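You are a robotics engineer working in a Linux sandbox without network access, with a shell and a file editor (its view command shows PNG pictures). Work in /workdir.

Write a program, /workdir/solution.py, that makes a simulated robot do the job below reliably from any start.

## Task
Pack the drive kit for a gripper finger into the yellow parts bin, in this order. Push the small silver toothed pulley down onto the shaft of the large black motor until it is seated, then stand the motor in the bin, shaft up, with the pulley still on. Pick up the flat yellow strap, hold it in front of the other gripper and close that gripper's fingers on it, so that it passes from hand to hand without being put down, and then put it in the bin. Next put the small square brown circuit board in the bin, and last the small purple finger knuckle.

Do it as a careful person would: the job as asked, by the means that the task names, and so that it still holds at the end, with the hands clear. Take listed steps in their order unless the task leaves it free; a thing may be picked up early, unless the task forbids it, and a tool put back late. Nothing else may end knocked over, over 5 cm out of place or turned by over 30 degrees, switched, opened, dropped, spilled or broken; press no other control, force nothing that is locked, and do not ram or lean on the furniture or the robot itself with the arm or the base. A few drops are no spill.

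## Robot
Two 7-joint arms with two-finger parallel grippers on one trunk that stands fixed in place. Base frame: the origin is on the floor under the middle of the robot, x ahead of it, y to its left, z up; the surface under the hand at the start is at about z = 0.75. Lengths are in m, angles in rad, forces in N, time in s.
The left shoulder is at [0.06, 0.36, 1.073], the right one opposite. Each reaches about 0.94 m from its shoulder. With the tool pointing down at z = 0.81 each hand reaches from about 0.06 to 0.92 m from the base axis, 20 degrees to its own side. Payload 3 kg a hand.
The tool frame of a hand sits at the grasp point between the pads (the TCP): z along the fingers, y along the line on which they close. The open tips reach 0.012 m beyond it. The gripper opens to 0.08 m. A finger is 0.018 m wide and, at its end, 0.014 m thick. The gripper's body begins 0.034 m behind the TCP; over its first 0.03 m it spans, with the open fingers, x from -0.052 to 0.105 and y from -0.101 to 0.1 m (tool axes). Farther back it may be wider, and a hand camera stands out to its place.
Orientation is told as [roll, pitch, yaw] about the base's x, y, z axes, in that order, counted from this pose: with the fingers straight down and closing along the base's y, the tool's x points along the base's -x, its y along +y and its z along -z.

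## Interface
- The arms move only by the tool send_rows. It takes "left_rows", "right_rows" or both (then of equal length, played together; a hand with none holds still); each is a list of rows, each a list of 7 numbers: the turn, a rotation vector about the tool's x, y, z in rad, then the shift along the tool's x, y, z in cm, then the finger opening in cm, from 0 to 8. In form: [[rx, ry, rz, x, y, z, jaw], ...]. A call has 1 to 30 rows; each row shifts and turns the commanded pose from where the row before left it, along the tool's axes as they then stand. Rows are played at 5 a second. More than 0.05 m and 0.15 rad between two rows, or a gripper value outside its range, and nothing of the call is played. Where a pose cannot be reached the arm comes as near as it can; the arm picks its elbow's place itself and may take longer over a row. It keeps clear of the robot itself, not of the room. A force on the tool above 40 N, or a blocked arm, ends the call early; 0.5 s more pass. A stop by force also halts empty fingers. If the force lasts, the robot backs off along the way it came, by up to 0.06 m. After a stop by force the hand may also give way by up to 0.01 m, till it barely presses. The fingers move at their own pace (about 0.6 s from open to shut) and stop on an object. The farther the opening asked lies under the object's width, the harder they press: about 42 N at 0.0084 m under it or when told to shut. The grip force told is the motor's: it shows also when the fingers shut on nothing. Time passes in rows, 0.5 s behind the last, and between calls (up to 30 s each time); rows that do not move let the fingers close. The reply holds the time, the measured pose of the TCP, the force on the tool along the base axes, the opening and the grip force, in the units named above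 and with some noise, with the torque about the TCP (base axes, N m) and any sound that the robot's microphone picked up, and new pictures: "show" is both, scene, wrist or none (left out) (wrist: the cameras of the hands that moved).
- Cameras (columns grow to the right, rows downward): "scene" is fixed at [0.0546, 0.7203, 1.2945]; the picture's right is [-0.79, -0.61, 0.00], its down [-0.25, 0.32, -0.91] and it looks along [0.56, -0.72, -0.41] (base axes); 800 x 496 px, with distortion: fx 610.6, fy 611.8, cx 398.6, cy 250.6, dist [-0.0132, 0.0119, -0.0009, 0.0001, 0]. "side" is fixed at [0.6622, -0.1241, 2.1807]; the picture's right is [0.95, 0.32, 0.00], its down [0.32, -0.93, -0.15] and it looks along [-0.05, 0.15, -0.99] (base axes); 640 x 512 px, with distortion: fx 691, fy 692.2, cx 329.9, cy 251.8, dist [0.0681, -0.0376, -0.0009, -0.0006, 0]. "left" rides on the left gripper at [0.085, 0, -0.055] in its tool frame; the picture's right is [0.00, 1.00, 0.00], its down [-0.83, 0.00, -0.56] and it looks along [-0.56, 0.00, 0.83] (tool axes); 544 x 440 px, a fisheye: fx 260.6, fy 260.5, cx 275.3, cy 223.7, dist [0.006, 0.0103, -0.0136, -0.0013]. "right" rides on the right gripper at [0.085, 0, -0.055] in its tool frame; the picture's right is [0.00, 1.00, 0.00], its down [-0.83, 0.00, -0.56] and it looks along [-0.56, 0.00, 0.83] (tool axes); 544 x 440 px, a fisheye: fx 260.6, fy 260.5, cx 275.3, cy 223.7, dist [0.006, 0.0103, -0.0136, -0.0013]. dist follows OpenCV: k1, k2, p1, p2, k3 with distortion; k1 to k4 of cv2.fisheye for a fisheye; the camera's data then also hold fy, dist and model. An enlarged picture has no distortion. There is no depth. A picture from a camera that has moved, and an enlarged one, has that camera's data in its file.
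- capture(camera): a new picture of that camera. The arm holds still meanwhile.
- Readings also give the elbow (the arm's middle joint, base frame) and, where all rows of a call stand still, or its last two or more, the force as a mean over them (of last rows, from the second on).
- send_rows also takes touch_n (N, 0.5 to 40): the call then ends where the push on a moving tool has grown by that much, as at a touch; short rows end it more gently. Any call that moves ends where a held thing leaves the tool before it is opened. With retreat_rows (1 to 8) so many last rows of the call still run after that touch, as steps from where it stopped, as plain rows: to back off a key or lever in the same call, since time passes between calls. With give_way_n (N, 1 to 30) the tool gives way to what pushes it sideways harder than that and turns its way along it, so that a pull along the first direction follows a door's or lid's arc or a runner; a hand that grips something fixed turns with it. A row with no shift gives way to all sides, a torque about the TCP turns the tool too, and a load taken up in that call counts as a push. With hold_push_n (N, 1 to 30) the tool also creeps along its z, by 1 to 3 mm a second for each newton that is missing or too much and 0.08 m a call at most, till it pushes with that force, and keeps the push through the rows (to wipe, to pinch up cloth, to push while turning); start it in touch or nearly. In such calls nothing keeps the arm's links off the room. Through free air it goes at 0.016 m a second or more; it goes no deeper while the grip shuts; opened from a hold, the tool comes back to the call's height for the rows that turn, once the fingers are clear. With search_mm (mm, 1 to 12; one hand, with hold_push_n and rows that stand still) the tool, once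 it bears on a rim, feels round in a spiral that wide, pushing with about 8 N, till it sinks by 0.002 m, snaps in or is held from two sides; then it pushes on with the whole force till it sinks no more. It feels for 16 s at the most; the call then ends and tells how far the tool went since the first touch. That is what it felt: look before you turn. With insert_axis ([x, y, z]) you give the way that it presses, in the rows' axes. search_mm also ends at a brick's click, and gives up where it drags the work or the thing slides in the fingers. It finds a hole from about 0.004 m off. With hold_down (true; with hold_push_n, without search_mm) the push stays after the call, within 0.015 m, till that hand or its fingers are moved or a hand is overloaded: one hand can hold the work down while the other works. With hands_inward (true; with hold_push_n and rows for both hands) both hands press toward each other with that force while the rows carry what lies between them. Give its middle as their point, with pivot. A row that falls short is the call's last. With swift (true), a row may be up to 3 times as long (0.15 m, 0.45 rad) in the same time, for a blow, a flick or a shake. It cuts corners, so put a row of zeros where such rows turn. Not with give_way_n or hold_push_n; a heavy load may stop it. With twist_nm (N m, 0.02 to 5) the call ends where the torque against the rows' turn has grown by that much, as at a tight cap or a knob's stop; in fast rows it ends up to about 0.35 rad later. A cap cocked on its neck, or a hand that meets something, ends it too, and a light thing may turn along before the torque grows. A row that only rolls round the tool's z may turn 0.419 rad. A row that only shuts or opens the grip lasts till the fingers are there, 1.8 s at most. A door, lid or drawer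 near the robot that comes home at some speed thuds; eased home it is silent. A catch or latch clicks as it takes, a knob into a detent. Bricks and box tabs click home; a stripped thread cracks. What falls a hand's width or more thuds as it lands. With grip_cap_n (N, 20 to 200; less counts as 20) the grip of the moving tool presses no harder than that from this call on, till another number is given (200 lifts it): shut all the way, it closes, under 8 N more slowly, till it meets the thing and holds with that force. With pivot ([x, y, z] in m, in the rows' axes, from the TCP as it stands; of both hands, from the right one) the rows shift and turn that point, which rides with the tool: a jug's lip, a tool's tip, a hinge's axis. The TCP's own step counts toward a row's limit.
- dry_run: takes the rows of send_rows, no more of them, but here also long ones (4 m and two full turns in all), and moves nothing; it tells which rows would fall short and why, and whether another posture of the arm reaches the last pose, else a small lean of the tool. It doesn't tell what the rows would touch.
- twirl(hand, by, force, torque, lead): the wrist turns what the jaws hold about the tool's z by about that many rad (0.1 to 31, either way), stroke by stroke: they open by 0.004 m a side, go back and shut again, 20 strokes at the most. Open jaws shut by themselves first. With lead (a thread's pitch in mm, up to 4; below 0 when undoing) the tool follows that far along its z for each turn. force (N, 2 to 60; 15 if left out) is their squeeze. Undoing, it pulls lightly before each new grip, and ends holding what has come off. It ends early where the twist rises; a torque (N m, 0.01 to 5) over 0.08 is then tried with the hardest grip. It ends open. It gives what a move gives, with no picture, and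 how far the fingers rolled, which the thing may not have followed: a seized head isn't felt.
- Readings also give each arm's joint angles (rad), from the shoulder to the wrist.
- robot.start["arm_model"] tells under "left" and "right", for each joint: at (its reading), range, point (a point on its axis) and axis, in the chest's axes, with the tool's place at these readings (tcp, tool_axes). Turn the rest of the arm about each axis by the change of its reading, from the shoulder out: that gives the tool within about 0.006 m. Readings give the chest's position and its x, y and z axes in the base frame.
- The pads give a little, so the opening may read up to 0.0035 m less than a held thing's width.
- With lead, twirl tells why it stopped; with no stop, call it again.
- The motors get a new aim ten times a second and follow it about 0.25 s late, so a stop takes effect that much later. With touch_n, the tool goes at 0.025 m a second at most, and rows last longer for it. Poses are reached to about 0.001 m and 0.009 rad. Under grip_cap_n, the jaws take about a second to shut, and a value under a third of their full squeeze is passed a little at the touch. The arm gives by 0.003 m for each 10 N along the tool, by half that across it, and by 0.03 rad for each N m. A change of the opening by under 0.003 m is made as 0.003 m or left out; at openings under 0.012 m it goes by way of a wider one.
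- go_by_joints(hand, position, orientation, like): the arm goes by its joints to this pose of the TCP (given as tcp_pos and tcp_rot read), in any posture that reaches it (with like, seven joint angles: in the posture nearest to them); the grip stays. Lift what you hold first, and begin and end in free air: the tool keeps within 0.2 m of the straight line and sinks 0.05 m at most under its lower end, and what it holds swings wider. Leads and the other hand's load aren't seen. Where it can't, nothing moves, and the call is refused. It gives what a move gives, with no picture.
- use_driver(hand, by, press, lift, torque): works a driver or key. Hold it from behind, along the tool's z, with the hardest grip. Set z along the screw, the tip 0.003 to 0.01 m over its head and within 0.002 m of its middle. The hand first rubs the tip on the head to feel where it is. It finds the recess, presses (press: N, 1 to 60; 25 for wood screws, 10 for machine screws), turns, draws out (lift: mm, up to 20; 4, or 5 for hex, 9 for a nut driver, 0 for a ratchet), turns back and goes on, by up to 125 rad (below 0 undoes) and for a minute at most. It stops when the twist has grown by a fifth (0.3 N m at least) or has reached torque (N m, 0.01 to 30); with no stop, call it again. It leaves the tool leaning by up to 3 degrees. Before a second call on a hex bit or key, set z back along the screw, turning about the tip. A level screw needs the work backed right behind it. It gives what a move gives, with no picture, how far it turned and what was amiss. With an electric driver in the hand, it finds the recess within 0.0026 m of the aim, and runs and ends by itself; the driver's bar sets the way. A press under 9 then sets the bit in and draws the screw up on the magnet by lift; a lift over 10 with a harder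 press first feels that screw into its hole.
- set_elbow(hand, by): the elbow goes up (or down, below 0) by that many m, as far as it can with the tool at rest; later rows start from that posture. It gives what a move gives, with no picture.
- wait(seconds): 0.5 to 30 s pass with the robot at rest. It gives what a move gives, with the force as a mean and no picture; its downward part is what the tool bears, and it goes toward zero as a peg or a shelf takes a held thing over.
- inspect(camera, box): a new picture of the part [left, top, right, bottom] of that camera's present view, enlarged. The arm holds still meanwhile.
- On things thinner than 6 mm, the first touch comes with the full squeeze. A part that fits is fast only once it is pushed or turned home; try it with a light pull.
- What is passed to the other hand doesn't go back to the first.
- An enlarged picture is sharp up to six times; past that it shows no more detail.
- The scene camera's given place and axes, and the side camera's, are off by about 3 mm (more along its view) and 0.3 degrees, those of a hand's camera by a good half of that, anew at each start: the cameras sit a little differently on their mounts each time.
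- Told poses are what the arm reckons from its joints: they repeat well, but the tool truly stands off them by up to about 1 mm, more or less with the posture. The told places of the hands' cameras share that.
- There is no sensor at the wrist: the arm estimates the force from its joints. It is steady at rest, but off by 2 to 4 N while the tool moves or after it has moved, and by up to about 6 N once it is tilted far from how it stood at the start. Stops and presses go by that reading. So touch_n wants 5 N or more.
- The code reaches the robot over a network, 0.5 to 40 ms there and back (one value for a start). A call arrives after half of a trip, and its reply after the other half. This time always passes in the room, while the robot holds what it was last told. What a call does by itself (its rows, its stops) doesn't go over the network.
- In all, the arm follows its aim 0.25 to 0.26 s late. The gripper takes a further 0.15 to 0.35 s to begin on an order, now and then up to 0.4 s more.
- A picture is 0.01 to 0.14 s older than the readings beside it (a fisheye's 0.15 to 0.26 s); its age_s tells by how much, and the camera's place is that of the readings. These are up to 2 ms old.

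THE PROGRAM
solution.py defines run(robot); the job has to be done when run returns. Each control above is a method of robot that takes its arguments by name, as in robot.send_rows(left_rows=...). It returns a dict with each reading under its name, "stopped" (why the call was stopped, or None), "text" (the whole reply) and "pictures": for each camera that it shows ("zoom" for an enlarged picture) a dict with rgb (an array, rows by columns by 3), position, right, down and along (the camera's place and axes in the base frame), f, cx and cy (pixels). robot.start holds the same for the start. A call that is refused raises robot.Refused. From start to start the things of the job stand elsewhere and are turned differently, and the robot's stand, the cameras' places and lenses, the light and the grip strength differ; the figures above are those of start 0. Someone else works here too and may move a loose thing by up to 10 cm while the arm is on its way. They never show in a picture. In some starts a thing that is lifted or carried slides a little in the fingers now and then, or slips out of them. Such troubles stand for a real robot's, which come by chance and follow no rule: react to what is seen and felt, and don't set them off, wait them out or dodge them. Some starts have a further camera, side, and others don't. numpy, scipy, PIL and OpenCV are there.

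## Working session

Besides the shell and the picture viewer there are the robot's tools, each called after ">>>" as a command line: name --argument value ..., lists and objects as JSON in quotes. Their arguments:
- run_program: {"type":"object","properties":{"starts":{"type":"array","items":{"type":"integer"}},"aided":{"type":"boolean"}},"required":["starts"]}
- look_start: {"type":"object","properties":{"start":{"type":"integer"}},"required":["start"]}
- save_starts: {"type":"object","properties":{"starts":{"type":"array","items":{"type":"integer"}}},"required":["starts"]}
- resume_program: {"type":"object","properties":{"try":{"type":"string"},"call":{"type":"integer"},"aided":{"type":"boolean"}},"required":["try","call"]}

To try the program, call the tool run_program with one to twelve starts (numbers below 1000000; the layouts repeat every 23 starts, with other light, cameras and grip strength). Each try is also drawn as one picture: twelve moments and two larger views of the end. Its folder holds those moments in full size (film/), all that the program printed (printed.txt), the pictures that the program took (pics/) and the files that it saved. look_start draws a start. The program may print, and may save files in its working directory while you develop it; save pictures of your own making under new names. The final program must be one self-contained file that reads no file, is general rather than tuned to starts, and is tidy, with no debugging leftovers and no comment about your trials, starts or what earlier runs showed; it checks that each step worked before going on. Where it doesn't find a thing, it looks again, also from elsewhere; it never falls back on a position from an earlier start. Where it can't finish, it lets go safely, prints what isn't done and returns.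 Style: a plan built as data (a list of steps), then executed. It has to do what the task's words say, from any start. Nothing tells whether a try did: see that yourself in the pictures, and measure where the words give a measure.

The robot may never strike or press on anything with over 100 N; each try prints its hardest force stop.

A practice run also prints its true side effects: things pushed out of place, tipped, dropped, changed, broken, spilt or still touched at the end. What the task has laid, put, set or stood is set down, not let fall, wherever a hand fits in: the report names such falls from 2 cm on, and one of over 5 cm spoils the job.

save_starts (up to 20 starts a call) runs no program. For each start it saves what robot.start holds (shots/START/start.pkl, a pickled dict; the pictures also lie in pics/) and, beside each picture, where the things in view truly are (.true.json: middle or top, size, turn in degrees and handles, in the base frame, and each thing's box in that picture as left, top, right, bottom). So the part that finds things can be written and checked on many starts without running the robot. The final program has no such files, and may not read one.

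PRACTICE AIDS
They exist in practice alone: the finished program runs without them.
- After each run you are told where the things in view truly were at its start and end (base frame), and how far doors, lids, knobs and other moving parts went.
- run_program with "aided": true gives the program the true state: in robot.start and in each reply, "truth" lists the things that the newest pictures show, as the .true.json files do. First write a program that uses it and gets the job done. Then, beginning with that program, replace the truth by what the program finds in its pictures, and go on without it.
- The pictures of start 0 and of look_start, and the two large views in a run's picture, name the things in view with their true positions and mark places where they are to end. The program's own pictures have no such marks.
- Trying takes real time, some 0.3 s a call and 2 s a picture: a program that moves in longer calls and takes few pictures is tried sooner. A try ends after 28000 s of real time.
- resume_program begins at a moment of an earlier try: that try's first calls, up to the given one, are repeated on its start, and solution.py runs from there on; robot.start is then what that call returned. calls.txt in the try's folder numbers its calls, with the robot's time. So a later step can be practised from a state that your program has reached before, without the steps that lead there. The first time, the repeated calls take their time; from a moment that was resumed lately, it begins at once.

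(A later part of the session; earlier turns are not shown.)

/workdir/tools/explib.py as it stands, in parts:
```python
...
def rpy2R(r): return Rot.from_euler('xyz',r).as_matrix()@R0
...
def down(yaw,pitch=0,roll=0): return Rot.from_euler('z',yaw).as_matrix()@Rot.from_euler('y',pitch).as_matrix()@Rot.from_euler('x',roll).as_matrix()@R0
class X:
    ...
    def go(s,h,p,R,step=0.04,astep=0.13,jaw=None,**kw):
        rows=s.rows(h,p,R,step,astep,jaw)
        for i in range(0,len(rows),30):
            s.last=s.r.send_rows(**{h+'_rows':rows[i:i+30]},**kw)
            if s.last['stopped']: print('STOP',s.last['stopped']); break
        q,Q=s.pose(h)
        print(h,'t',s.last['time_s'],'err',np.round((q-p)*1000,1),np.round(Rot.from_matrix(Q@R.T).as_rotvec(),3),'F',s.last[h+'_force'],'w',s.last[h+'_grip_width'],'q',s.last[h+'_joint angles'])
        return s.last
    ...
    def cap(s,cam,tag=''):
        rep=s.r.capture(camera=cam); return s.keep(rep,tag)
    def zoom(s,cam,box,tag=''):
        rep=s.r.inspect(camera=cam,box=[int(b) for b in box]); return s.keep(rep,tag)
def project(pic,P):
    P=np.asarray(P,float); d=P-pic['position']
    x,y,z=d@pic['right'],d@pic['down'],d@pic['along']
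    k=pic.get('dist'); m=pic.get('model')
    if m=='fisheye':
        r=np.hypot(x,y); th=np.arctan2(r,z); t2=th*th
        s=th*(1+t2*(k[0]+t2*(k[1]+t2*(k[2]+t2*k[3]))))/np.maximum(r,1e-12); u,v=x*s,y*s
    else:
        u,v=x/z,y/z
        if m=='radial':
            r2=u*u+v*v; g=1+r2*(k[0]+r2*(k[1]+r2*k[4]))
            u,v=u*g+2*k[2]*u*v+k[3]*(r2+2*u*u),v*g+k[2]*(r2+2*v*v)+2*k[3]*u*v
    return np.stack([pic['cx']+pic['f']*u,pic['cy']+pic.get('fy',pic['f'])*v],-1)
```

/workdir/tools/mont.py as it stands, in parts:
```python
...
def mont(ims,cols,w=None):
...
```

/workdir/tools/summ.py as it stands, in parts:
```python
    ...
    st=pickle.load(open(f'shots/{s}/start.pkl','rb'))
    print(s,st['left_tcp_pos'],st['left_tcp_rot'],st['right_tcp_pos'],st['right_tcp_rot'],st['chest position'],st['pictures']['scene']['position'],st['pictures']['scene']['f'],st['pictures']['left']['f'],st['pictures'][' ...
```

View /workdir/v/a.png

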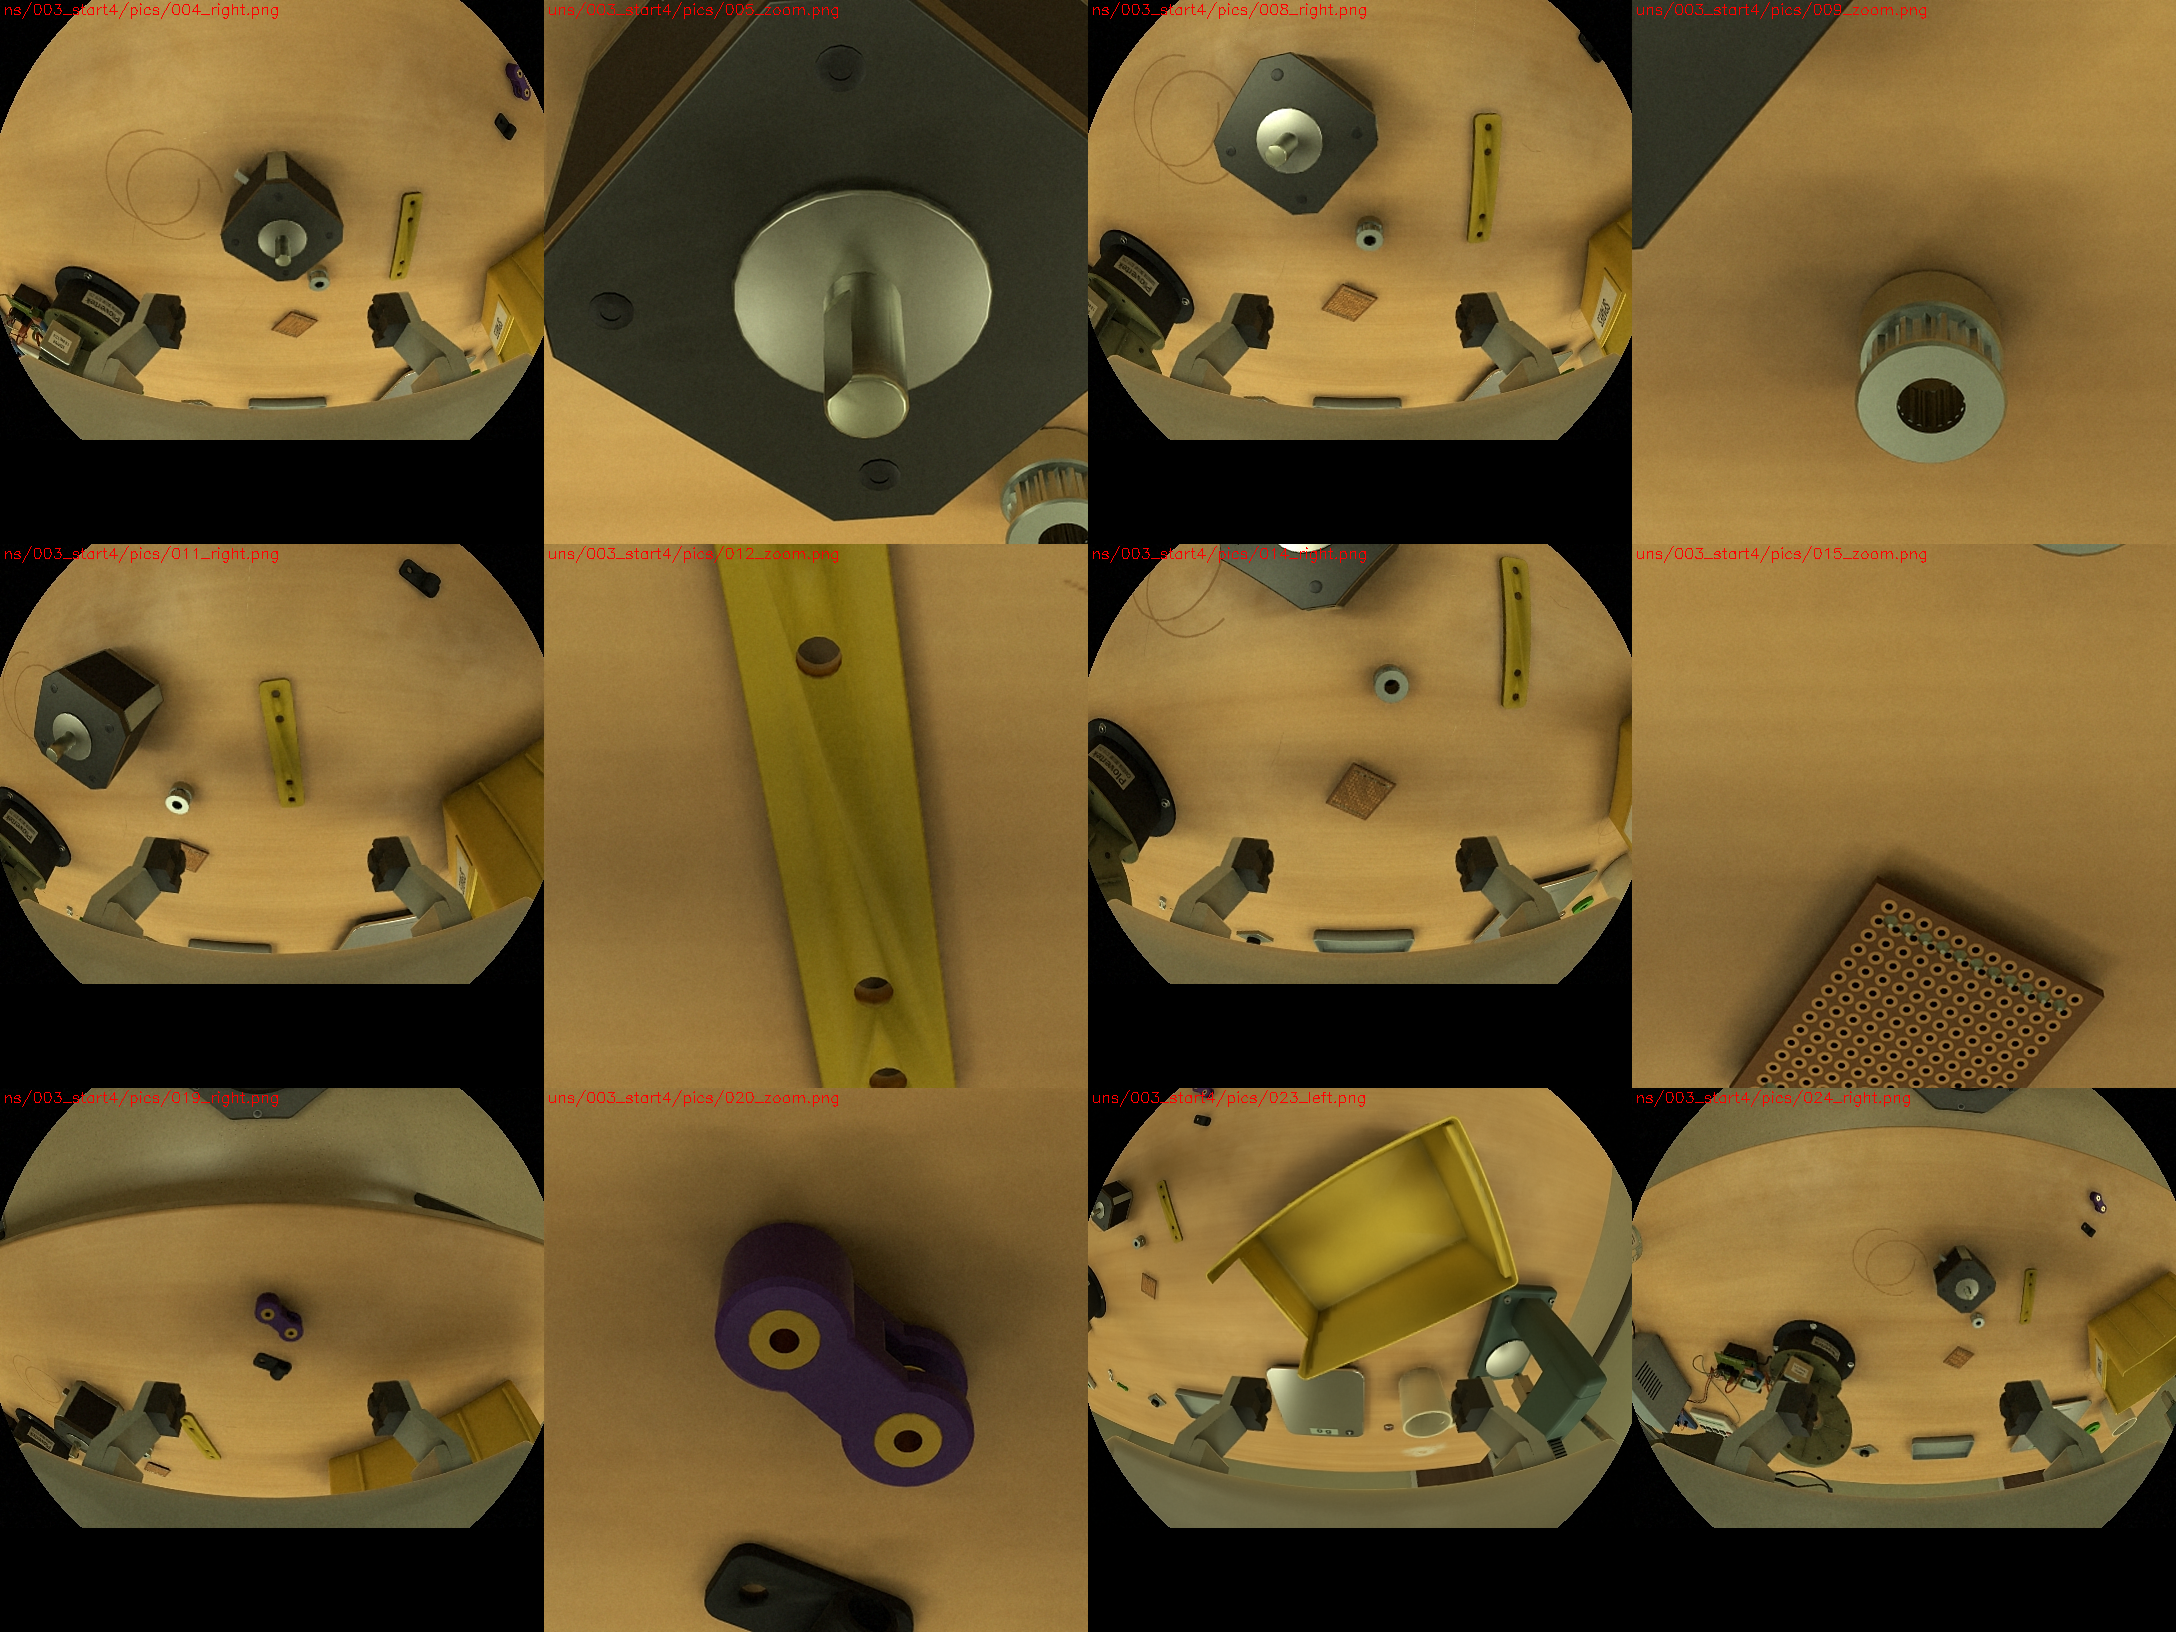

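```bash
cd /workdir; cat > solution.py <<'E'
import sys; sys.path.insert(0,'/workdir/tools')
from explib import *
def run(robot):
    x=X(robot)
    sc=robot.start['pictures']['scene']
    x.go('right',[0.4,-0.45,1.2],down(0))
    P=np.array([0.62,0.0,1.08])
    for yaw in [0,-0.8,-1.57,-2.2,0.8,1.57,2.3]:
        x.go('left',P,down(yaw),jaw=0.03)
        x.go('left',P,down(yaw))
        u,v=project(sc,P+[0,0,0.10])
        x.zoom('scene',[u-130,v-110,u+130,v+110],f'yaw{yaw}')
    x.go('left',[0.55,0.25,1.05],down(0),jaw=0.08)
    B=np.array([0.645,0.244,0.8])
    u,v=project(sc,B); x.zoom('scene',[u-100,v-70,u+100,v+70],'bin')
    for p,yaw in [([0.53,0.15,0.93],0.54),([0.645,0.244,0.96],0.54),([0.70,0.15,0.95],2.11),([0.6,0.34,0.95],-1.03)]:
        x.go('left',[p[0],p[1],1.0],down(yaw))
        x.go('left',p,down(yaw))
        x.cap('left','bin'); x.zoom('left',[130,90,420,330],'binz')
    for r in x.log: print(r[0],[ (t['name']) for t in r[1].get('truth',[])][:3])
E
```

```text
(no output)
```

>>> run_program --starts '[4]' --aided true

```text
start 4: the program crashed; ended at 5 s after 4 calls; force stops 0; side effects: none; picture: runs/004_start4/film.png
truly, at the start (base frame, m): large stepper motor shaft middle [0.556, -0.133, 0.809], turned to -0.0 degrees (shut 0.0, open 360.0); large stepper motor middle [0.553, -0.136, 0.775], turned -130.0 degrees; spares bin top [0.645, 0.244, 0.754], turned 31.0 degrees; yellow motor strap middle [0.596, -0.025, 0.752], turned 8.0 degrees; parts bin middle [0.645, 0.244, 0.812], turned 31.0 degrees; brown prototype board middle [0.71, -0.117, 0.752], turned -122.0 degrees; small purple finger knuckle middle [0.442, 0.053, 0.756], turned -135.0 degrees; boom signal wire middle [0.685, -0.333, 0.98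]; boom servo wire middle [0.697, -0.338, 0.966]; boom forearm middle [0.667, -0.408, 1.056], turned to 0.0 degrees (shut 0.0, open 25.0); camera head middle [0.793, -0.263, 1.034], turned to 0.0 degrees (shut 0.0, open 40.0); boom video cable middle [0.731, -0.344, 0.98]; camera head lead middle [0.776, -0.312, 1.01]; lens focus ring middle [0.822, -0.227, 1.041], turned to 0.0 degrees (shut 0.0, open 120.0); boom upper link middle [0.662, -0.439, 0.987], turned to -0.0 degrees (shut 0.0, open 20.0); press lever middle [0.766, 0.53, 1.031], turned to -0.0 degrees (shut 0.0, open 125.0)
truly, at the end (base frame, m): large stepper motor shaft middle [0.556, -0.133, 0.809], turned to -0.0 degrees (shut 0.0, open 360.0); large stepper motor middle [0.553, -0.136, 0.775], turned -130.0 degrees; spares bin top [0.645, 0.244, 0.754], turned 31.0 degrees; yellow motor strap middle [0.596, -0.025, 0.752], turned 8.0 degrees; parts bin middle [0.645, 0.244, 0.812], turned 31.0 degrees; brown prototype board middle [0.71, -0.117, 0.752], turned -122.0 degrees; small purple finger knuckle middle [0.442, 0.053, 0.756], turned -135.0 degrees; lens focus ring middle [0.822, -0.227, 1.041], turned to 0.0 degrees (shut 0.0, open 120.0); boom forearm middle [0.667, -0.408, 1.056], turned to 0.0 degrees (shut 0.0, open 25.0); camera head middle [0.793, -0.263, 1.034], turned to 0.0 degrees (shut 0.0, open 40.0); toothed pulley middle [0.63, -0.1, 0.758], turned 90.0 degrees; boom upper link middle [0.662, -0.439, 0.987], turned to -0.0 degrees (shut 0.0, open 20.0); bottle cap middle [0.46, -0.7, 0.966], turned 90.0 degrees; boom signal wire middle [0.685, -0.333, 0.98]; camera head lead middle [0.776, -0.312, 1.01]; black cable clip middle [0.484, 0.049, 0.755], turned 63.0 degrees
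truly, parts that move: large stepper motor shaft turns from 0 (shut) to 360 (open) degrees: -0 at the start, -0 to -0 on the way, -0 at the end; boom forearm turns from 0 (shut) to 25 (open) degrees: 0 at the start, 0 to 0 on the way, 0 at the end; camera head turns from 0 (shut) to 40 (open) degrees: 0 at the start, 0 to 0 on the way, 0 at the end; lens focus ring turns from 0 (shut) to 120 (open) degrees: 0 at the start, 0 to 0 on the way, 0 at the end; boom upper link turns from 0 (shut) to 20 (open) degrees: -0 at the start, -0 to -0 on the way, -0 at the end; press lever turns from 0 (shut) to 125 (open) degrees: -0 at the start, -0 to -0 on the way, -0 at the end; press ram slides from 0 (shut) to 34 (open) mm: 0 at the start, 0 to 0 on the way, 0 at the end
right t 2.3 err [-0.3  0.1  0.5] [0.002 0.    0.002] F [1.1, 1.6, -0.2] w 0.0799 q [0.056, -0.679, -0.23, 2.351, -0.143, 1.459, -0.11]
left t 4.2 err [ 0.1 -0.3 -0.1] [0.002 0.002 0.004] F [-0.4, -0.4, -0.3] w 0.0302 q [0.347, 0.375, 0.271, 1.55, -0.105, 1.234, 0.637]
left t 4.9 err [ 0.  -0.1 -0.2] [-0.002  0.002 -0.007] F [-0.3, -0.6, -0.8] w 0.0302 q [0.344, 0.372, 0.272, 1.555, -0.103, 1.229, 0.625]
Traceback (most recent call last):
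  File "solution.py", line 12, in run
    x.zoom('scene',[u-130,v-110,u+130,v+110],f'yaw{yaw}')
    ~~~~~~^^^^^^^^^^^^^^^^^^^^^^^^^^^^^^^^^^^^^^^^^^^^^^^
  File "/workdir/tools/explib.py", line 36, in zoom
    rep=s.r.inspect(camera=cam,box=[int(b) for b in box]); return s.keep(rep,tag)
Refused: -29 is not a number from 0 to 496
```

```bash
cd /workdir; python3 - <<'E'
import re
s=open('tools/explib.py').read()
s=s.replace("        rep=s.r.inspect(camera=cam,box=[int(b) for b in box])","        H,W=s.r.start['pictures'][cam]['rgb'].shape[:2]; box=np.clip(box,0,[W,H,W,H])\n        rep=s.r.inspect(camera=cam,box=[int(b) for b in box])")
open('tools/explib.py','w').write(s)
s=open('solution.py').read().replace("[0.62,0.0,1.08]","[0.58,-0.03,0.90]")
open('solution.py','w').write(s)
E
```

```text
(no output)
```

>>> run_program --starts '[4]' --aided true

```text
start 4: the program ran to its end; ended at 38 s after 40 calls; force stops 0; side effects: none; picture: runs/005_start4/film.png
truly, at the start (base frame, m): large stepper motor shaft middle [0.556, -0.133, 0.809], turned to -0.0 degrees (shut 0.0, open 360.0); large stepper motor middle [0.553, -0.136, 0.775], turned -130.0 degrees; spares bin top [0.645, 0.244, 0.754], turned 31.0 degrees; yellow motor strap middle [0.596, -0.025, 0.752], turned 8.0 degrees; parts bin middle [0.645, 0.244, 0.812], turned 31.0 degrees; brown prototype board middle [0.71, -0.117, 0.752], turned -122.0 degrees; small purple finger knuckle middle [0.442, 0.053, 0.756], turned -135.0 degrees; boom signal wire middle [0.685, -0.333, 0.98]; boom servo wire middle [0.697, -0.338, 0.966]; boom forearm middle [0.667, -0.408, 1.056], turned to 0.0 degrees (shut 0.0, open 25.0); camera head middle [0.793, -0.263, 1.034], turned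 to 0.0 degrees (shut 0.0, open 40.0); boom video cable middle [0.731, -0.344, 0.98]; camera head lead middle [0.776, -0.312, 1.01]; lens focus ring middle [0.822, -0.227, 1.041], turned to 0.0 degrees (shut 0.0, open 120.0); boom upper link middle [0.662, -0.439, 0.987], turned to -0.0 degrees (shut 0.0, open 20.0); press lever middle [0.766, 0.53, 1.031], turned to -0.0 degrees (shut 0.0, open 125.0)
truly, at the end (base frame, m): large stepper motor shaft middle [0.556, -0.133, 0.809], turned to -0.0 degrees (shut 0.0, open 360.0); large stepper motor middle [0.553, -0.136, 0.775], turned -130.0 degrees; spares bin top [0.645, 0.244, 0.754], turned 31.0 degrees; yellow motor strap middle [0.596, -0.025, 0.752], turned 8.0 degrees; parts bin middle [0.645, 0.244, 0.812], turned 31.0 degrees; brown prototype board middle [0.71, -0.117, 0.752], turned -122.0 degrees; small purple finger knuckle middle [0.442, 0.053, 0.756], turned -135.0 degrees; boom forearm middle [0.667, -0.408, 1.056], turned to 0.0 degrees (shut 0.0, open 25.0); black cable clip middle [0.484, 0.049, 0.755], turned 63.0 degrees; mug middle [0.92, 0.363, 0.797], turned 60.0 degrees; toothed pulley middle [0.63, -0.1, 0.758], turned 90.0 degrees; boom upper link middle [0.662, -0.439, 0.987], turned to -0.0 degrees (shut 0.0, open 20.0); parts scale middle [0.975, 0.163, 0.759], turned 90.0 degrees; bottle cap middle [0.46, -0.7, 0.966], turned 90.0 degrees; press ram middle [0.84, 0.49, 0.903], slid to 0.0 (shut 0.0, open 0.034); press lever middle [0.766, 0.53, 1.031], turned to -0.0 degrees (shut 0.0, open 125.0)
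truly, parts that move: large stepper motor shaft turns from 0 (shut) to 360 (open) degrees: -0 at the start, -0 to -0 on the way, -0 at the end; boom forearm turns from 0 (shut) to 25 (open) degrees: 0 at the start, 0 to 0 on the way, 0 at the end; camera head turns from 0 (shut) to 40 (open) degrees: 0 at the start, 0 to 0 on the way, 0 at the end; lens focus ring turns from 0 (shut) to 120 (open) degrees: 0 at the start, 0 to 0 on the way, 0 at the end; boom upper link turns from 0 (shut) to 20 (open) degrees: -0 at the start, -0 to -0 on the way, -0 at the end; press lever turns from 0 (shut) to 125 (open) degrees: -0 at the start, -0 to -0 on the way, -0 at the end; press ram slides from 0 (shut) to 34 (open) mm: 0 at the start, 0 to 0 on the way, 0 at the end; boom turntable turns from 0 (shut) to 20 (open) degrees: -0 at the start, -0 to -0 on the way, -0 at the end
0.1, 0.4, -0.5] w 0.0302 q [1.686, 1.494, -1.588, 1.716, 1.494, 1.574, 2.075]
left t 27.5 err [ 0.6  0.6 -0.9] [-0.004  0.    -0.004] F [0.0, 0.2, -0.2] w 0.0799 q [1.707, 1.089, -1.84, 2.168, 1.03, 1.506, -0.513]
left t 29.1 err [-0.2  0.9 -0.3] [ 0.006 -0.002  0.001] F [1.3, -1.0, 0.3] w 0.0799 q [1.838, 1.251, -1.765, 2.175, 1.196, 1.539, 0.18]
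left t 30.0 err [ 0.6 -1.1  0.5] [-0.005  0.005 -0.001] F [-0.5, -1.4, 0.7] w 0.0799 q [1.822, 1.288, -1.625, 2.215, 1.314, 1.45, 0.154]
left t 31.5 err [-0.7  0.9  0.5] [ 0.003 -0.002  0.006] F [-0.8, 0.3, 0.2] w 0.0799 q [1.396, 1.206, -1.653, 1.887, 1.197, 1.529, 0.047]
left t 32.4 err [-0.6 -0.2  0.5] [ 0.002 -0.003 -0.002] F [0.2, -0.8, -0.2] w 0.0799 q [1.395, 1.239, -1.588, 1.918, 1.251, 1.471, 0.028]
left t 35.6 err [ 0.6  1.1 -0.9] [-0.001  0.002 -0.002] F [-1.0, 0.0, -1.1] w 0.0799 q [1.272, 1.321, -1.644, 1.545, 1.323, 1.649, 1.817]
left t 36.5 err [-0.1 -1.4  0. ] [-0.004  0.     0.005] F [0.2, -0.9, 0.5] w 0.0799 q [1.288, 1.372, -1.585, 1.588, 1.375, 1.583, 1.812]
left t 37.7 err [  89.6 -171.7  -44.8] [ 0.006 -0.008 -2.809] F [0.0, -0.1, -0.4] w 0.0799 q [1.292, 1.569, -1.758, 1.658, 1.557, 1.754, 2.075]
left t 38.4 err [  89.9 -171.4    4.7] [ 2.000e-03 -7.000e-03 -2.813e+00] F [-0.2, 0.0, -0.4] w 0.0799 q [1.29, 1.567, -1.758, 1.656, 1.557, 1.756, 2.073]
yaw0 ['large stepper motor shaft', 'large stepper motor', 'spares bin']
yaw-0.8 ['large stepper motor shaft', 'large stepper motor', 'spares bin']
yaw-1.57 ['large stepper motor shaft', 'large stepper motor', 'spares bin']
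yaw-2.2 ['large stepper motor shaft', 'large stepper motor', 'spares bin']
yaw0.8 ['large stepper motor shaft', 'large stepper motor', 'spares bin']
yaw1.57 ['large stepper motor shaft', 'large stepper motor', 'spares bin']
yaw2.3 ['large stepper motor shaft', 'large stepper motor', 'spares bin']
bin ['large stepper motor shaft', 'large stepper motor', 'spares bin']
bin ['large stepper motor shaft', 'large stepper motor', 'spares bin']
binz ['large stepper motor shaft', 'large stepper motor', 'spares bin']
bin ['large stepper motor shaft', 'large stepper motor', 'spares bin']
binz ['large stepper motor shaft', 'large stepper motor', 'spares bin']
bin ['large stepper motor shaft', 'large stepper motor', 'spares bin']
binz ['large stepper motor shaft', 'large stepper motor', 'spares bin']
bin ['large stepper motor shaft', 'large stepper motor', 'spares bin']
binz ['large stepper motor shaft', 'large stepper motor', 'spares bin']
```

```bash
cd /workdir; head -16 runs/005_start4/printed.txt | cut -c1-200; cat > tools/a1.py <<'E'
import sys; sys.path.insert(0,'/workdir/tools')
from explib import *; from mont import mont
L=pickle.load(open('runs/005_start4/log.pkl','rb'))
ims=[]
for tag,rep in L:
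    if not tag.startswith('yaw'): continue
    pic=rep['pictures']['zoom']; im=pic['rgb'][...,::-1].copy()
    p=np.array(rep['left_tcp_pos']);R=rpy2R(rep['left_tcp_rot'])
    v=R.T@(p-pic['position']); v/=np.linalg.norm(v)
    ax=0 if abs(v[1])>abs(v[0]) else 1
    for a in np.arange(-0.12,0.121,0.02):
        for z in np.arange(0,-0.25,-0.02):
            q=np.zeros(3);q[ax]=a;q[2]=z
            u=project(pic,p+R@q); cv2.circle(im,tuple(np.round(u).astype(int)),2 if (abs(a)<1e-6 or abs(z%0.1)<1e-6 or abs(z%0.1-0.1)<1e-6) else 1,(0,0,255),-1)
    cv2.putText(im,f'{tag} ax{ax} view {np.round(v,2)}',(3,14),0,0.5,(0,0,255),1)
    ims.append(im)
cv2.imwrite('v/a.png',mont([ims[i] for i in (0,2,5,1)],2))
E
python3 tools/a1.py
```

```text
right t 2.3 err [-0.3  0.1  0.5] [0.002 0.    0.002] F [1.1, 1.6, -0.2] w 0.0799 q [0.056, -0.679, -0.23, 2.351, -0.143, 1.459, -0.11]
left t 4.8 err [ 0.1 -0.5  0.3] [0.002 0.002 0.002] F [0.1, 0.0, -0.3] w 0.0302 q [0.417, 0.524, 0.25, 1.81, -0.168, 0.833, 0.75]
left t 5.5 err [0.2 0.  0.1] [-0.002  0.002  0.002] F [0.1, 0.3, 0.2] w 0.0302 q [0.415, 0.522, 0.251, 1.813, -0.166, 0.827, 0.749]
left t 7.4 err [ 0.   0.4 -0.2] [-0.    -0.003 -0.01 ] F [-0.6, -1.1, 0.4] w 0.0302 q [0.295, 0.541, 0.384, 1.813, -0.267, 0.836, 0.0]
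left t 8.1 err [-0.3  0.1 -0.3] [-0.    -0.003  0.008] F [-0.7, -1.0, 0.1] w 0.0302 q [0.298, 0.539, 0.382, 1.813, -0.264, 0.834, 0.016]
left t 9.9 err [ 0.1 -0.1 -0.5] [-0.004  0.004 -0.006] F [-0.1, -1.1, -0.4] w 0.0302 q [0.178, 0.574, 0.517, 1.805, -0.356, 0.857, -0.714]
left t 10.6 err [ 0.  -0.4  1. ] [0.003 0.002 0.004] F [-0.2, -1.0, -1.6] w 0.0302 q [0.187, 0.572, 0.511, 1.801, -0.36, 0.864, -0.698]
left t 12.1 err [ 0.3  0.2 -0.4] [ 0.004 -0.006  0.001] F [0.3, -0.7, 0.0] w 0.0302 q [0.098, 0.604, 0.614, 1.801, -0.449, 0.876, -1.278]
left t 12.8 err [ 0.3  0.3 -0.5] [-0.005 -0.003  0.003] F [0.1, -0.1, 0.1] w 0.0302 q [0.091, 0.604, 0.618, 1.805, -0.443, 0.871, -1.281]
left t 18.1 err [-0.1  0.3  0.6] [ 0.001  0.005 -0.008] F [0.4, -0.1, 0.1] w 0.0302 q [0.565, 0.508, 0.086, 1.813, -0.052, 0.826, 1.47]
left t 18.8 err [-0.1 -0.1 -0.5] [-0.     0.004  0.005] F [0.8, 0.0, 0.3] w 0.0302 q [0.567, 0.51, 0.084, 1.815, -0.052, 0.822, 1.478]
left t 20.6 err [0.8 1.  0. ] [ 0.002 -0.002 -0.003] F [0.4, -1.0, 0.5] w 0.0302 q [0.946, 0.532, -0.335, 1.813, 0.223, 0.833, 2.07]
left t 21.3 err [-1.1 -1.1  0.1] [ 0.002 -0.004 -0.003] F [0.8, -1.4, -0.4] w 0.0302 q [0.949, 0.531, -0.333, 1.815, 0.222, 0.831, 2.075]
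left t 22.9 err [-0.2 -1.8  0.4] [ 0.     0.    -0.204] F [-0.2, -0.4, -0.6] w 0.0302 q [1.684, 1.419, -1.534, 1.714, 1.426, 1.513, 2.075]
left t 23.6 err [-0.2 -1.   0.5] [-0.001 -0.001 -0.195] F [0.1, 0.4, -0.5] w 0.0302 q [1.686, 1.494, -1.588, 1.716, 1.494, 1.574, 2.075]
left t 27.5 err [ 0.6  0.6 -0.9] [-0.004  0.    -0.004] F [0.0, 0.2, -0.2] w 0.0799 q [1.707, 1.089, -1.84, 2.168, 1.03, 1.506, -0.513]Traceback (most recent call last):
  File "/workdir/tools/a1.py", line 8, in <module>
    p=np.array(rep['left_tcp_pos']);R=rpy2R(rep['left_tcp_rot'])
               ~~~^^^^^^^^^^^^^^^^
KeyError: 'left_tcp_pos'
```

View /workdir/v/a.png

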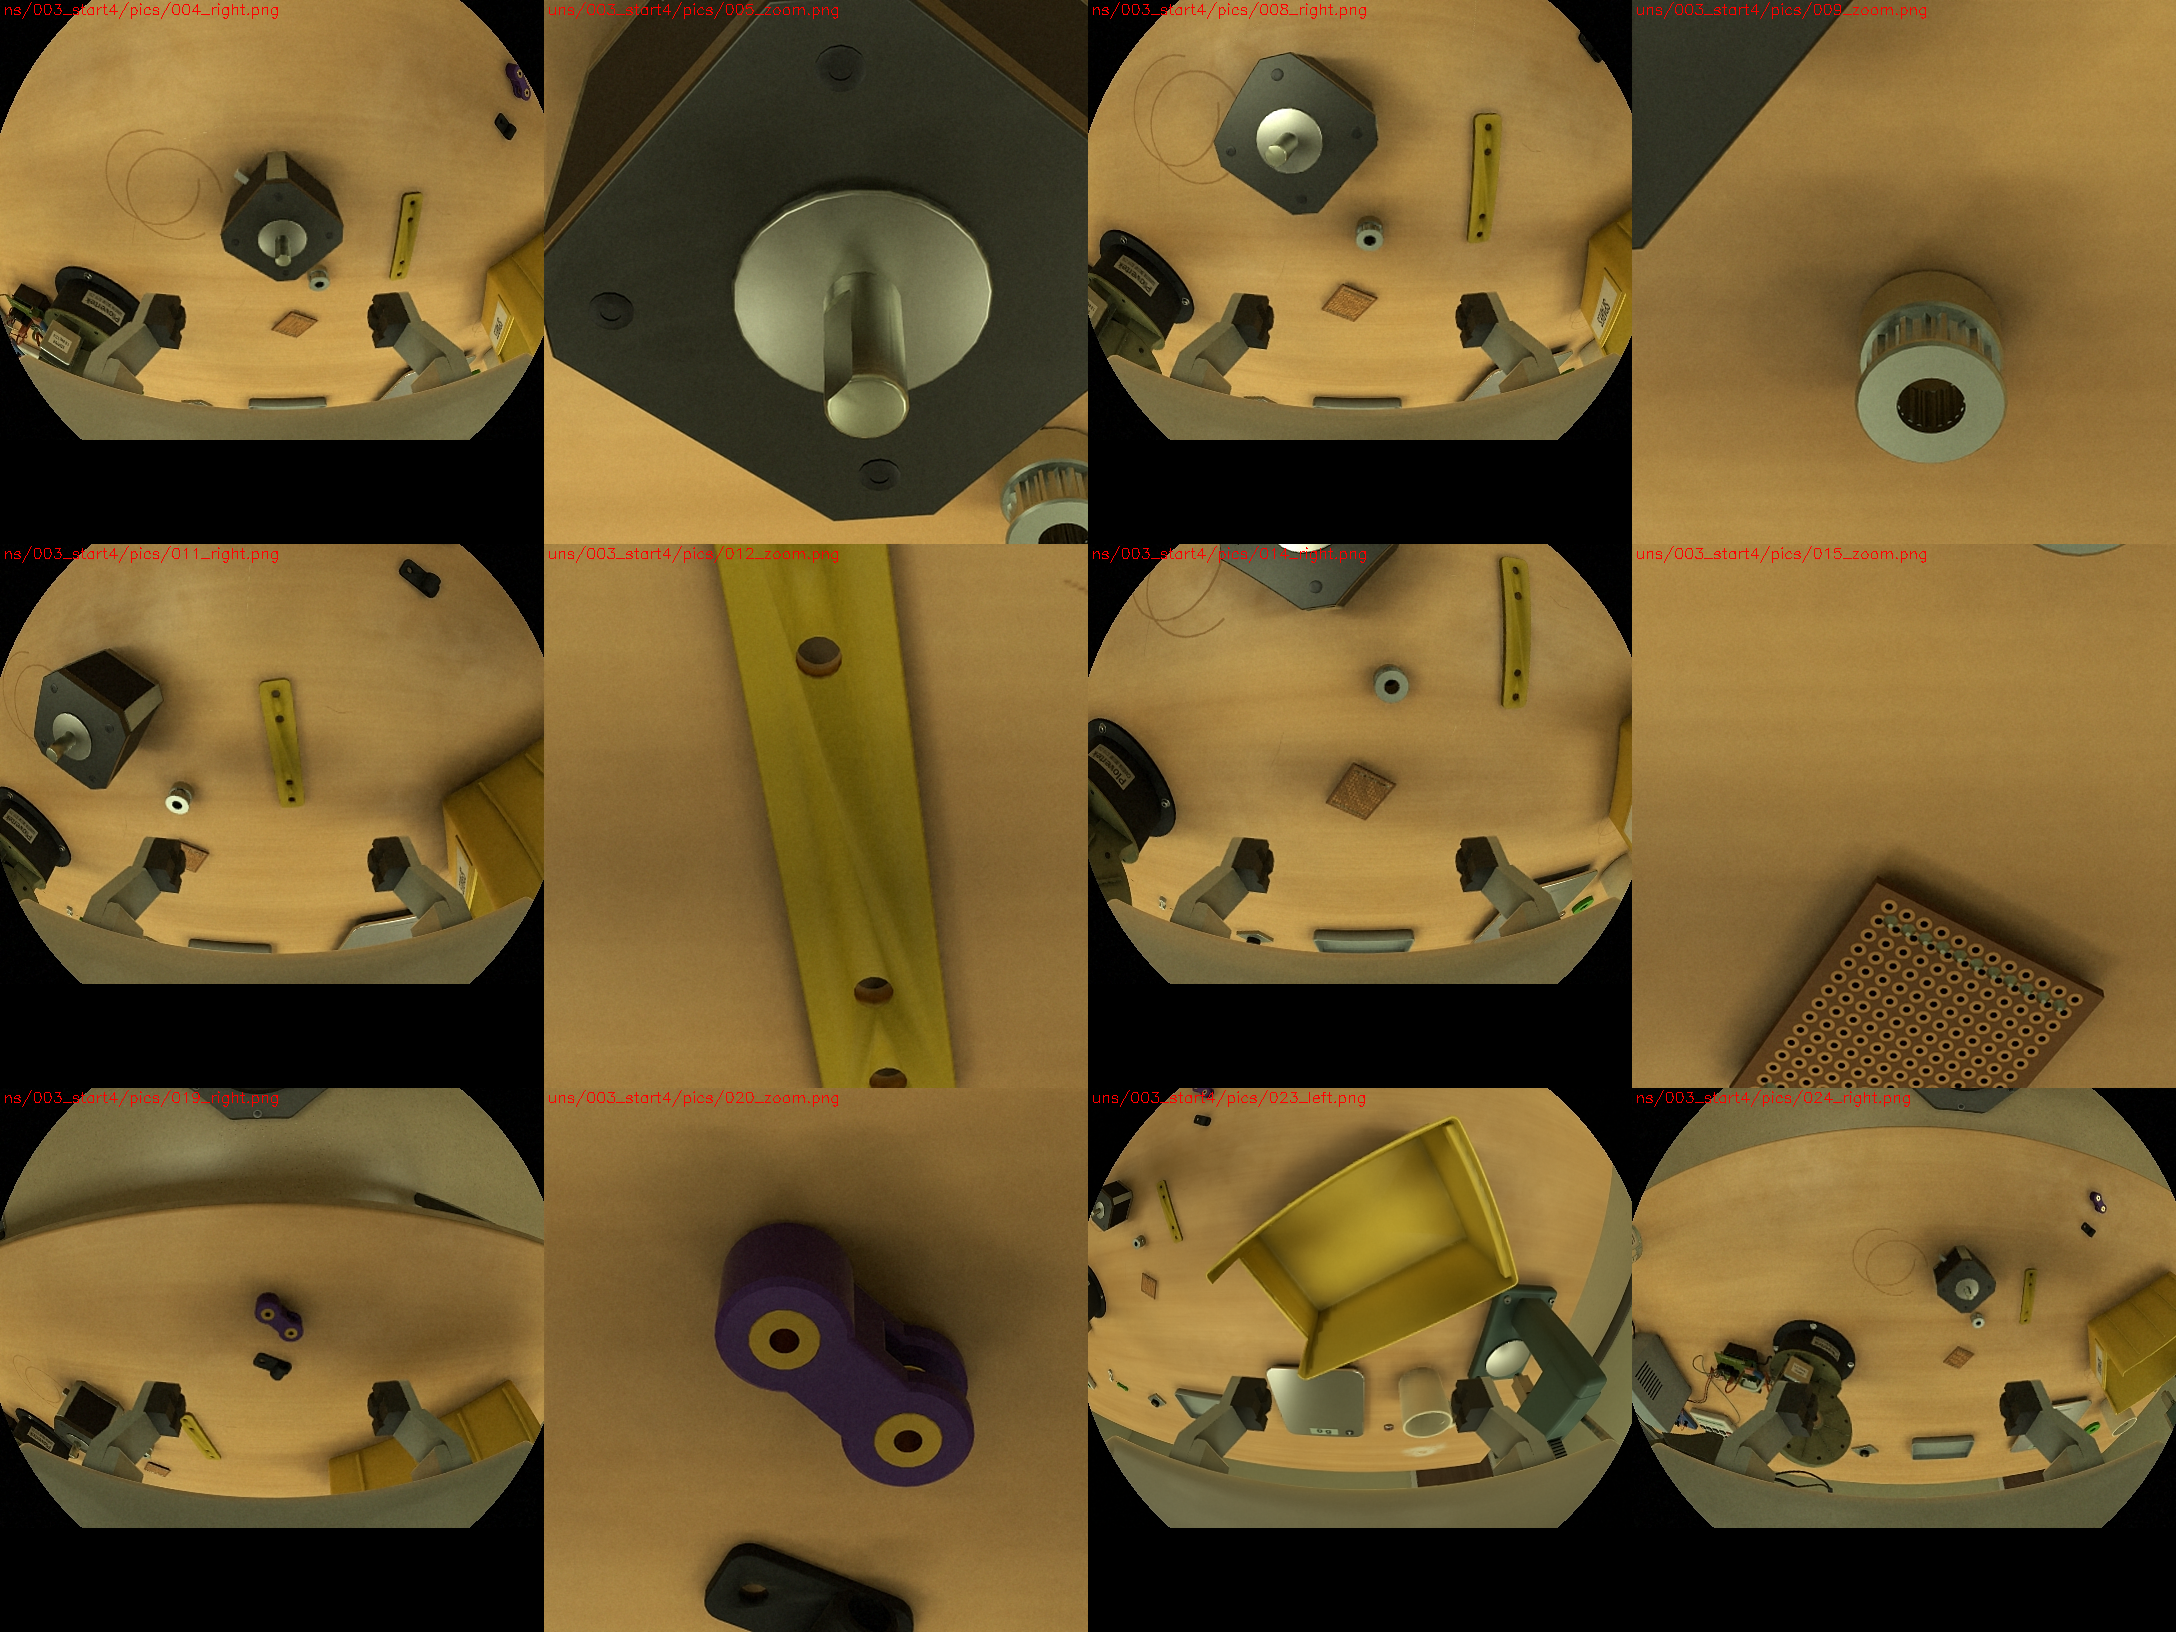

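```bash
cd /workdir; rm v/a.png; sed -i "s/p=np.array(rep\['left_tcp_pos'\]);R=rpy2R(rep\['left_tcp_rot'\])/p=np.array([0.58,-0.03,0.90]);R=down(float(tag[3:]))/" tools/a1.py; python3 tools/a1.py; python3 -c "
import pickle
L=pickle.load(open('runs/005_start4/log.pkl','rb')); print(L[0][1].keys(), L[8][1].keys()); 
for t in L[0][1]['truth']+L[8][1]['truth']:
    if 'pulley' in t['name'] or 'clip' in t['name']: print(t)"
```

```text
dict_keys(['stopped', 'text', '2.27 times; it has an f, cx and cy of its own', 'truth', 'pictures']) dict_keys(['stopped', 'text', 'taken', 'truth', 'pictures'])
{'name': 'toothed pulley', 'centre': [0.63, -0.1, 0.758], 'size': [0.018, 0.017, 0.016], 'yaw': 90.0, 'tilt': 0, 'foot_top_z': [0.75, 0.766]}
{'name': 'black cable clip', 'centre': [0.484, 0.049, 0.755], 'size': [0.026, 0.012, 0.009], 'yaw': 63.0, 'tilt': 0, 'foot_top_z': [0.75, 0.759]}
{'name': 'black cable clip', 'centre': [0.484, 0.049, 0.755], 'size': [0.026, 0.012, 0.009], 'yaw': 63.0, 'tilt': 0, 'foot_top_z': [0.75, 0.759]}
{'name': 'toothed pulley', 'centre': [0.63, -0.1, 0.758], 'size': [0.018, 0.017, 0.016], 'yaw': 90.0, 'tilt': 0, 'foot_top_z': [0.75, 0.766]}
```

View /workdir/v/a.png

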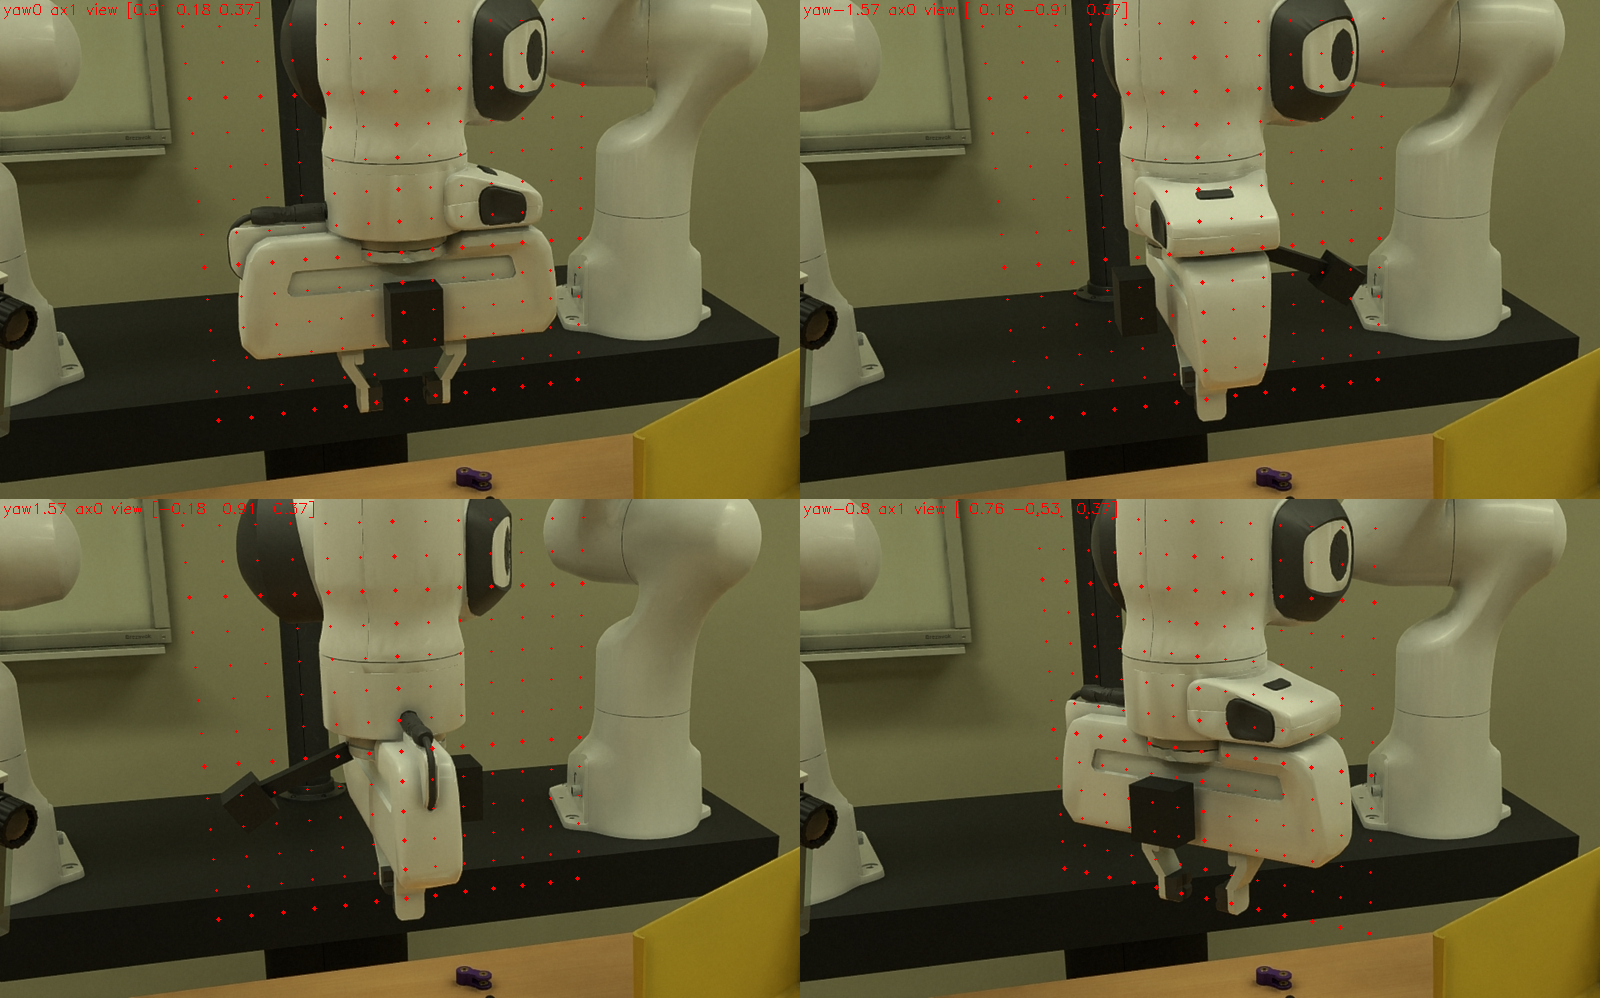

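```bash
cd /workdir; cat > tools/a2.py <<'E'
import sys; sys.path.insert(0,'/workdir/tools')
from explib import *; from mont import mont
L=pickle.load(open('runs/005_start4/log.pkl','rb'))
ims=[]
c=np.array([0.645,0.244,0.75]);Rz=Rot.from_euler('z',31,degrees=True).as_matrix()
for tag,rep in L:
    if not tag.startswith('bin'): continue
    pic=list(rep['pictures'].values())[0]; im=pic['rgb'][...,::-1].copy()
    for sx in(-1,1):
        for y in (-0.1175,-0.0975,-0.0775,0.0975,0.1175):
            for z in (0,0.025,0.05,0.075,0.1,0.125):
                if abs(y)<0.11 and z<0.12: continue
                u=project(pic,c+Rz@[sx*0.075,y,z]); cv2.circle(im,tuple(np.round(u).astype(int)),1,(255,0,0) if y<0 else (0,0,255),-1)
    ims.append(im)
cv2.imwrite('v/a.png',mont([ims[i] for i in (0,1,3,5,6,4)],3))
E
python3 tools/a2.py
```

```text
(no output)
```

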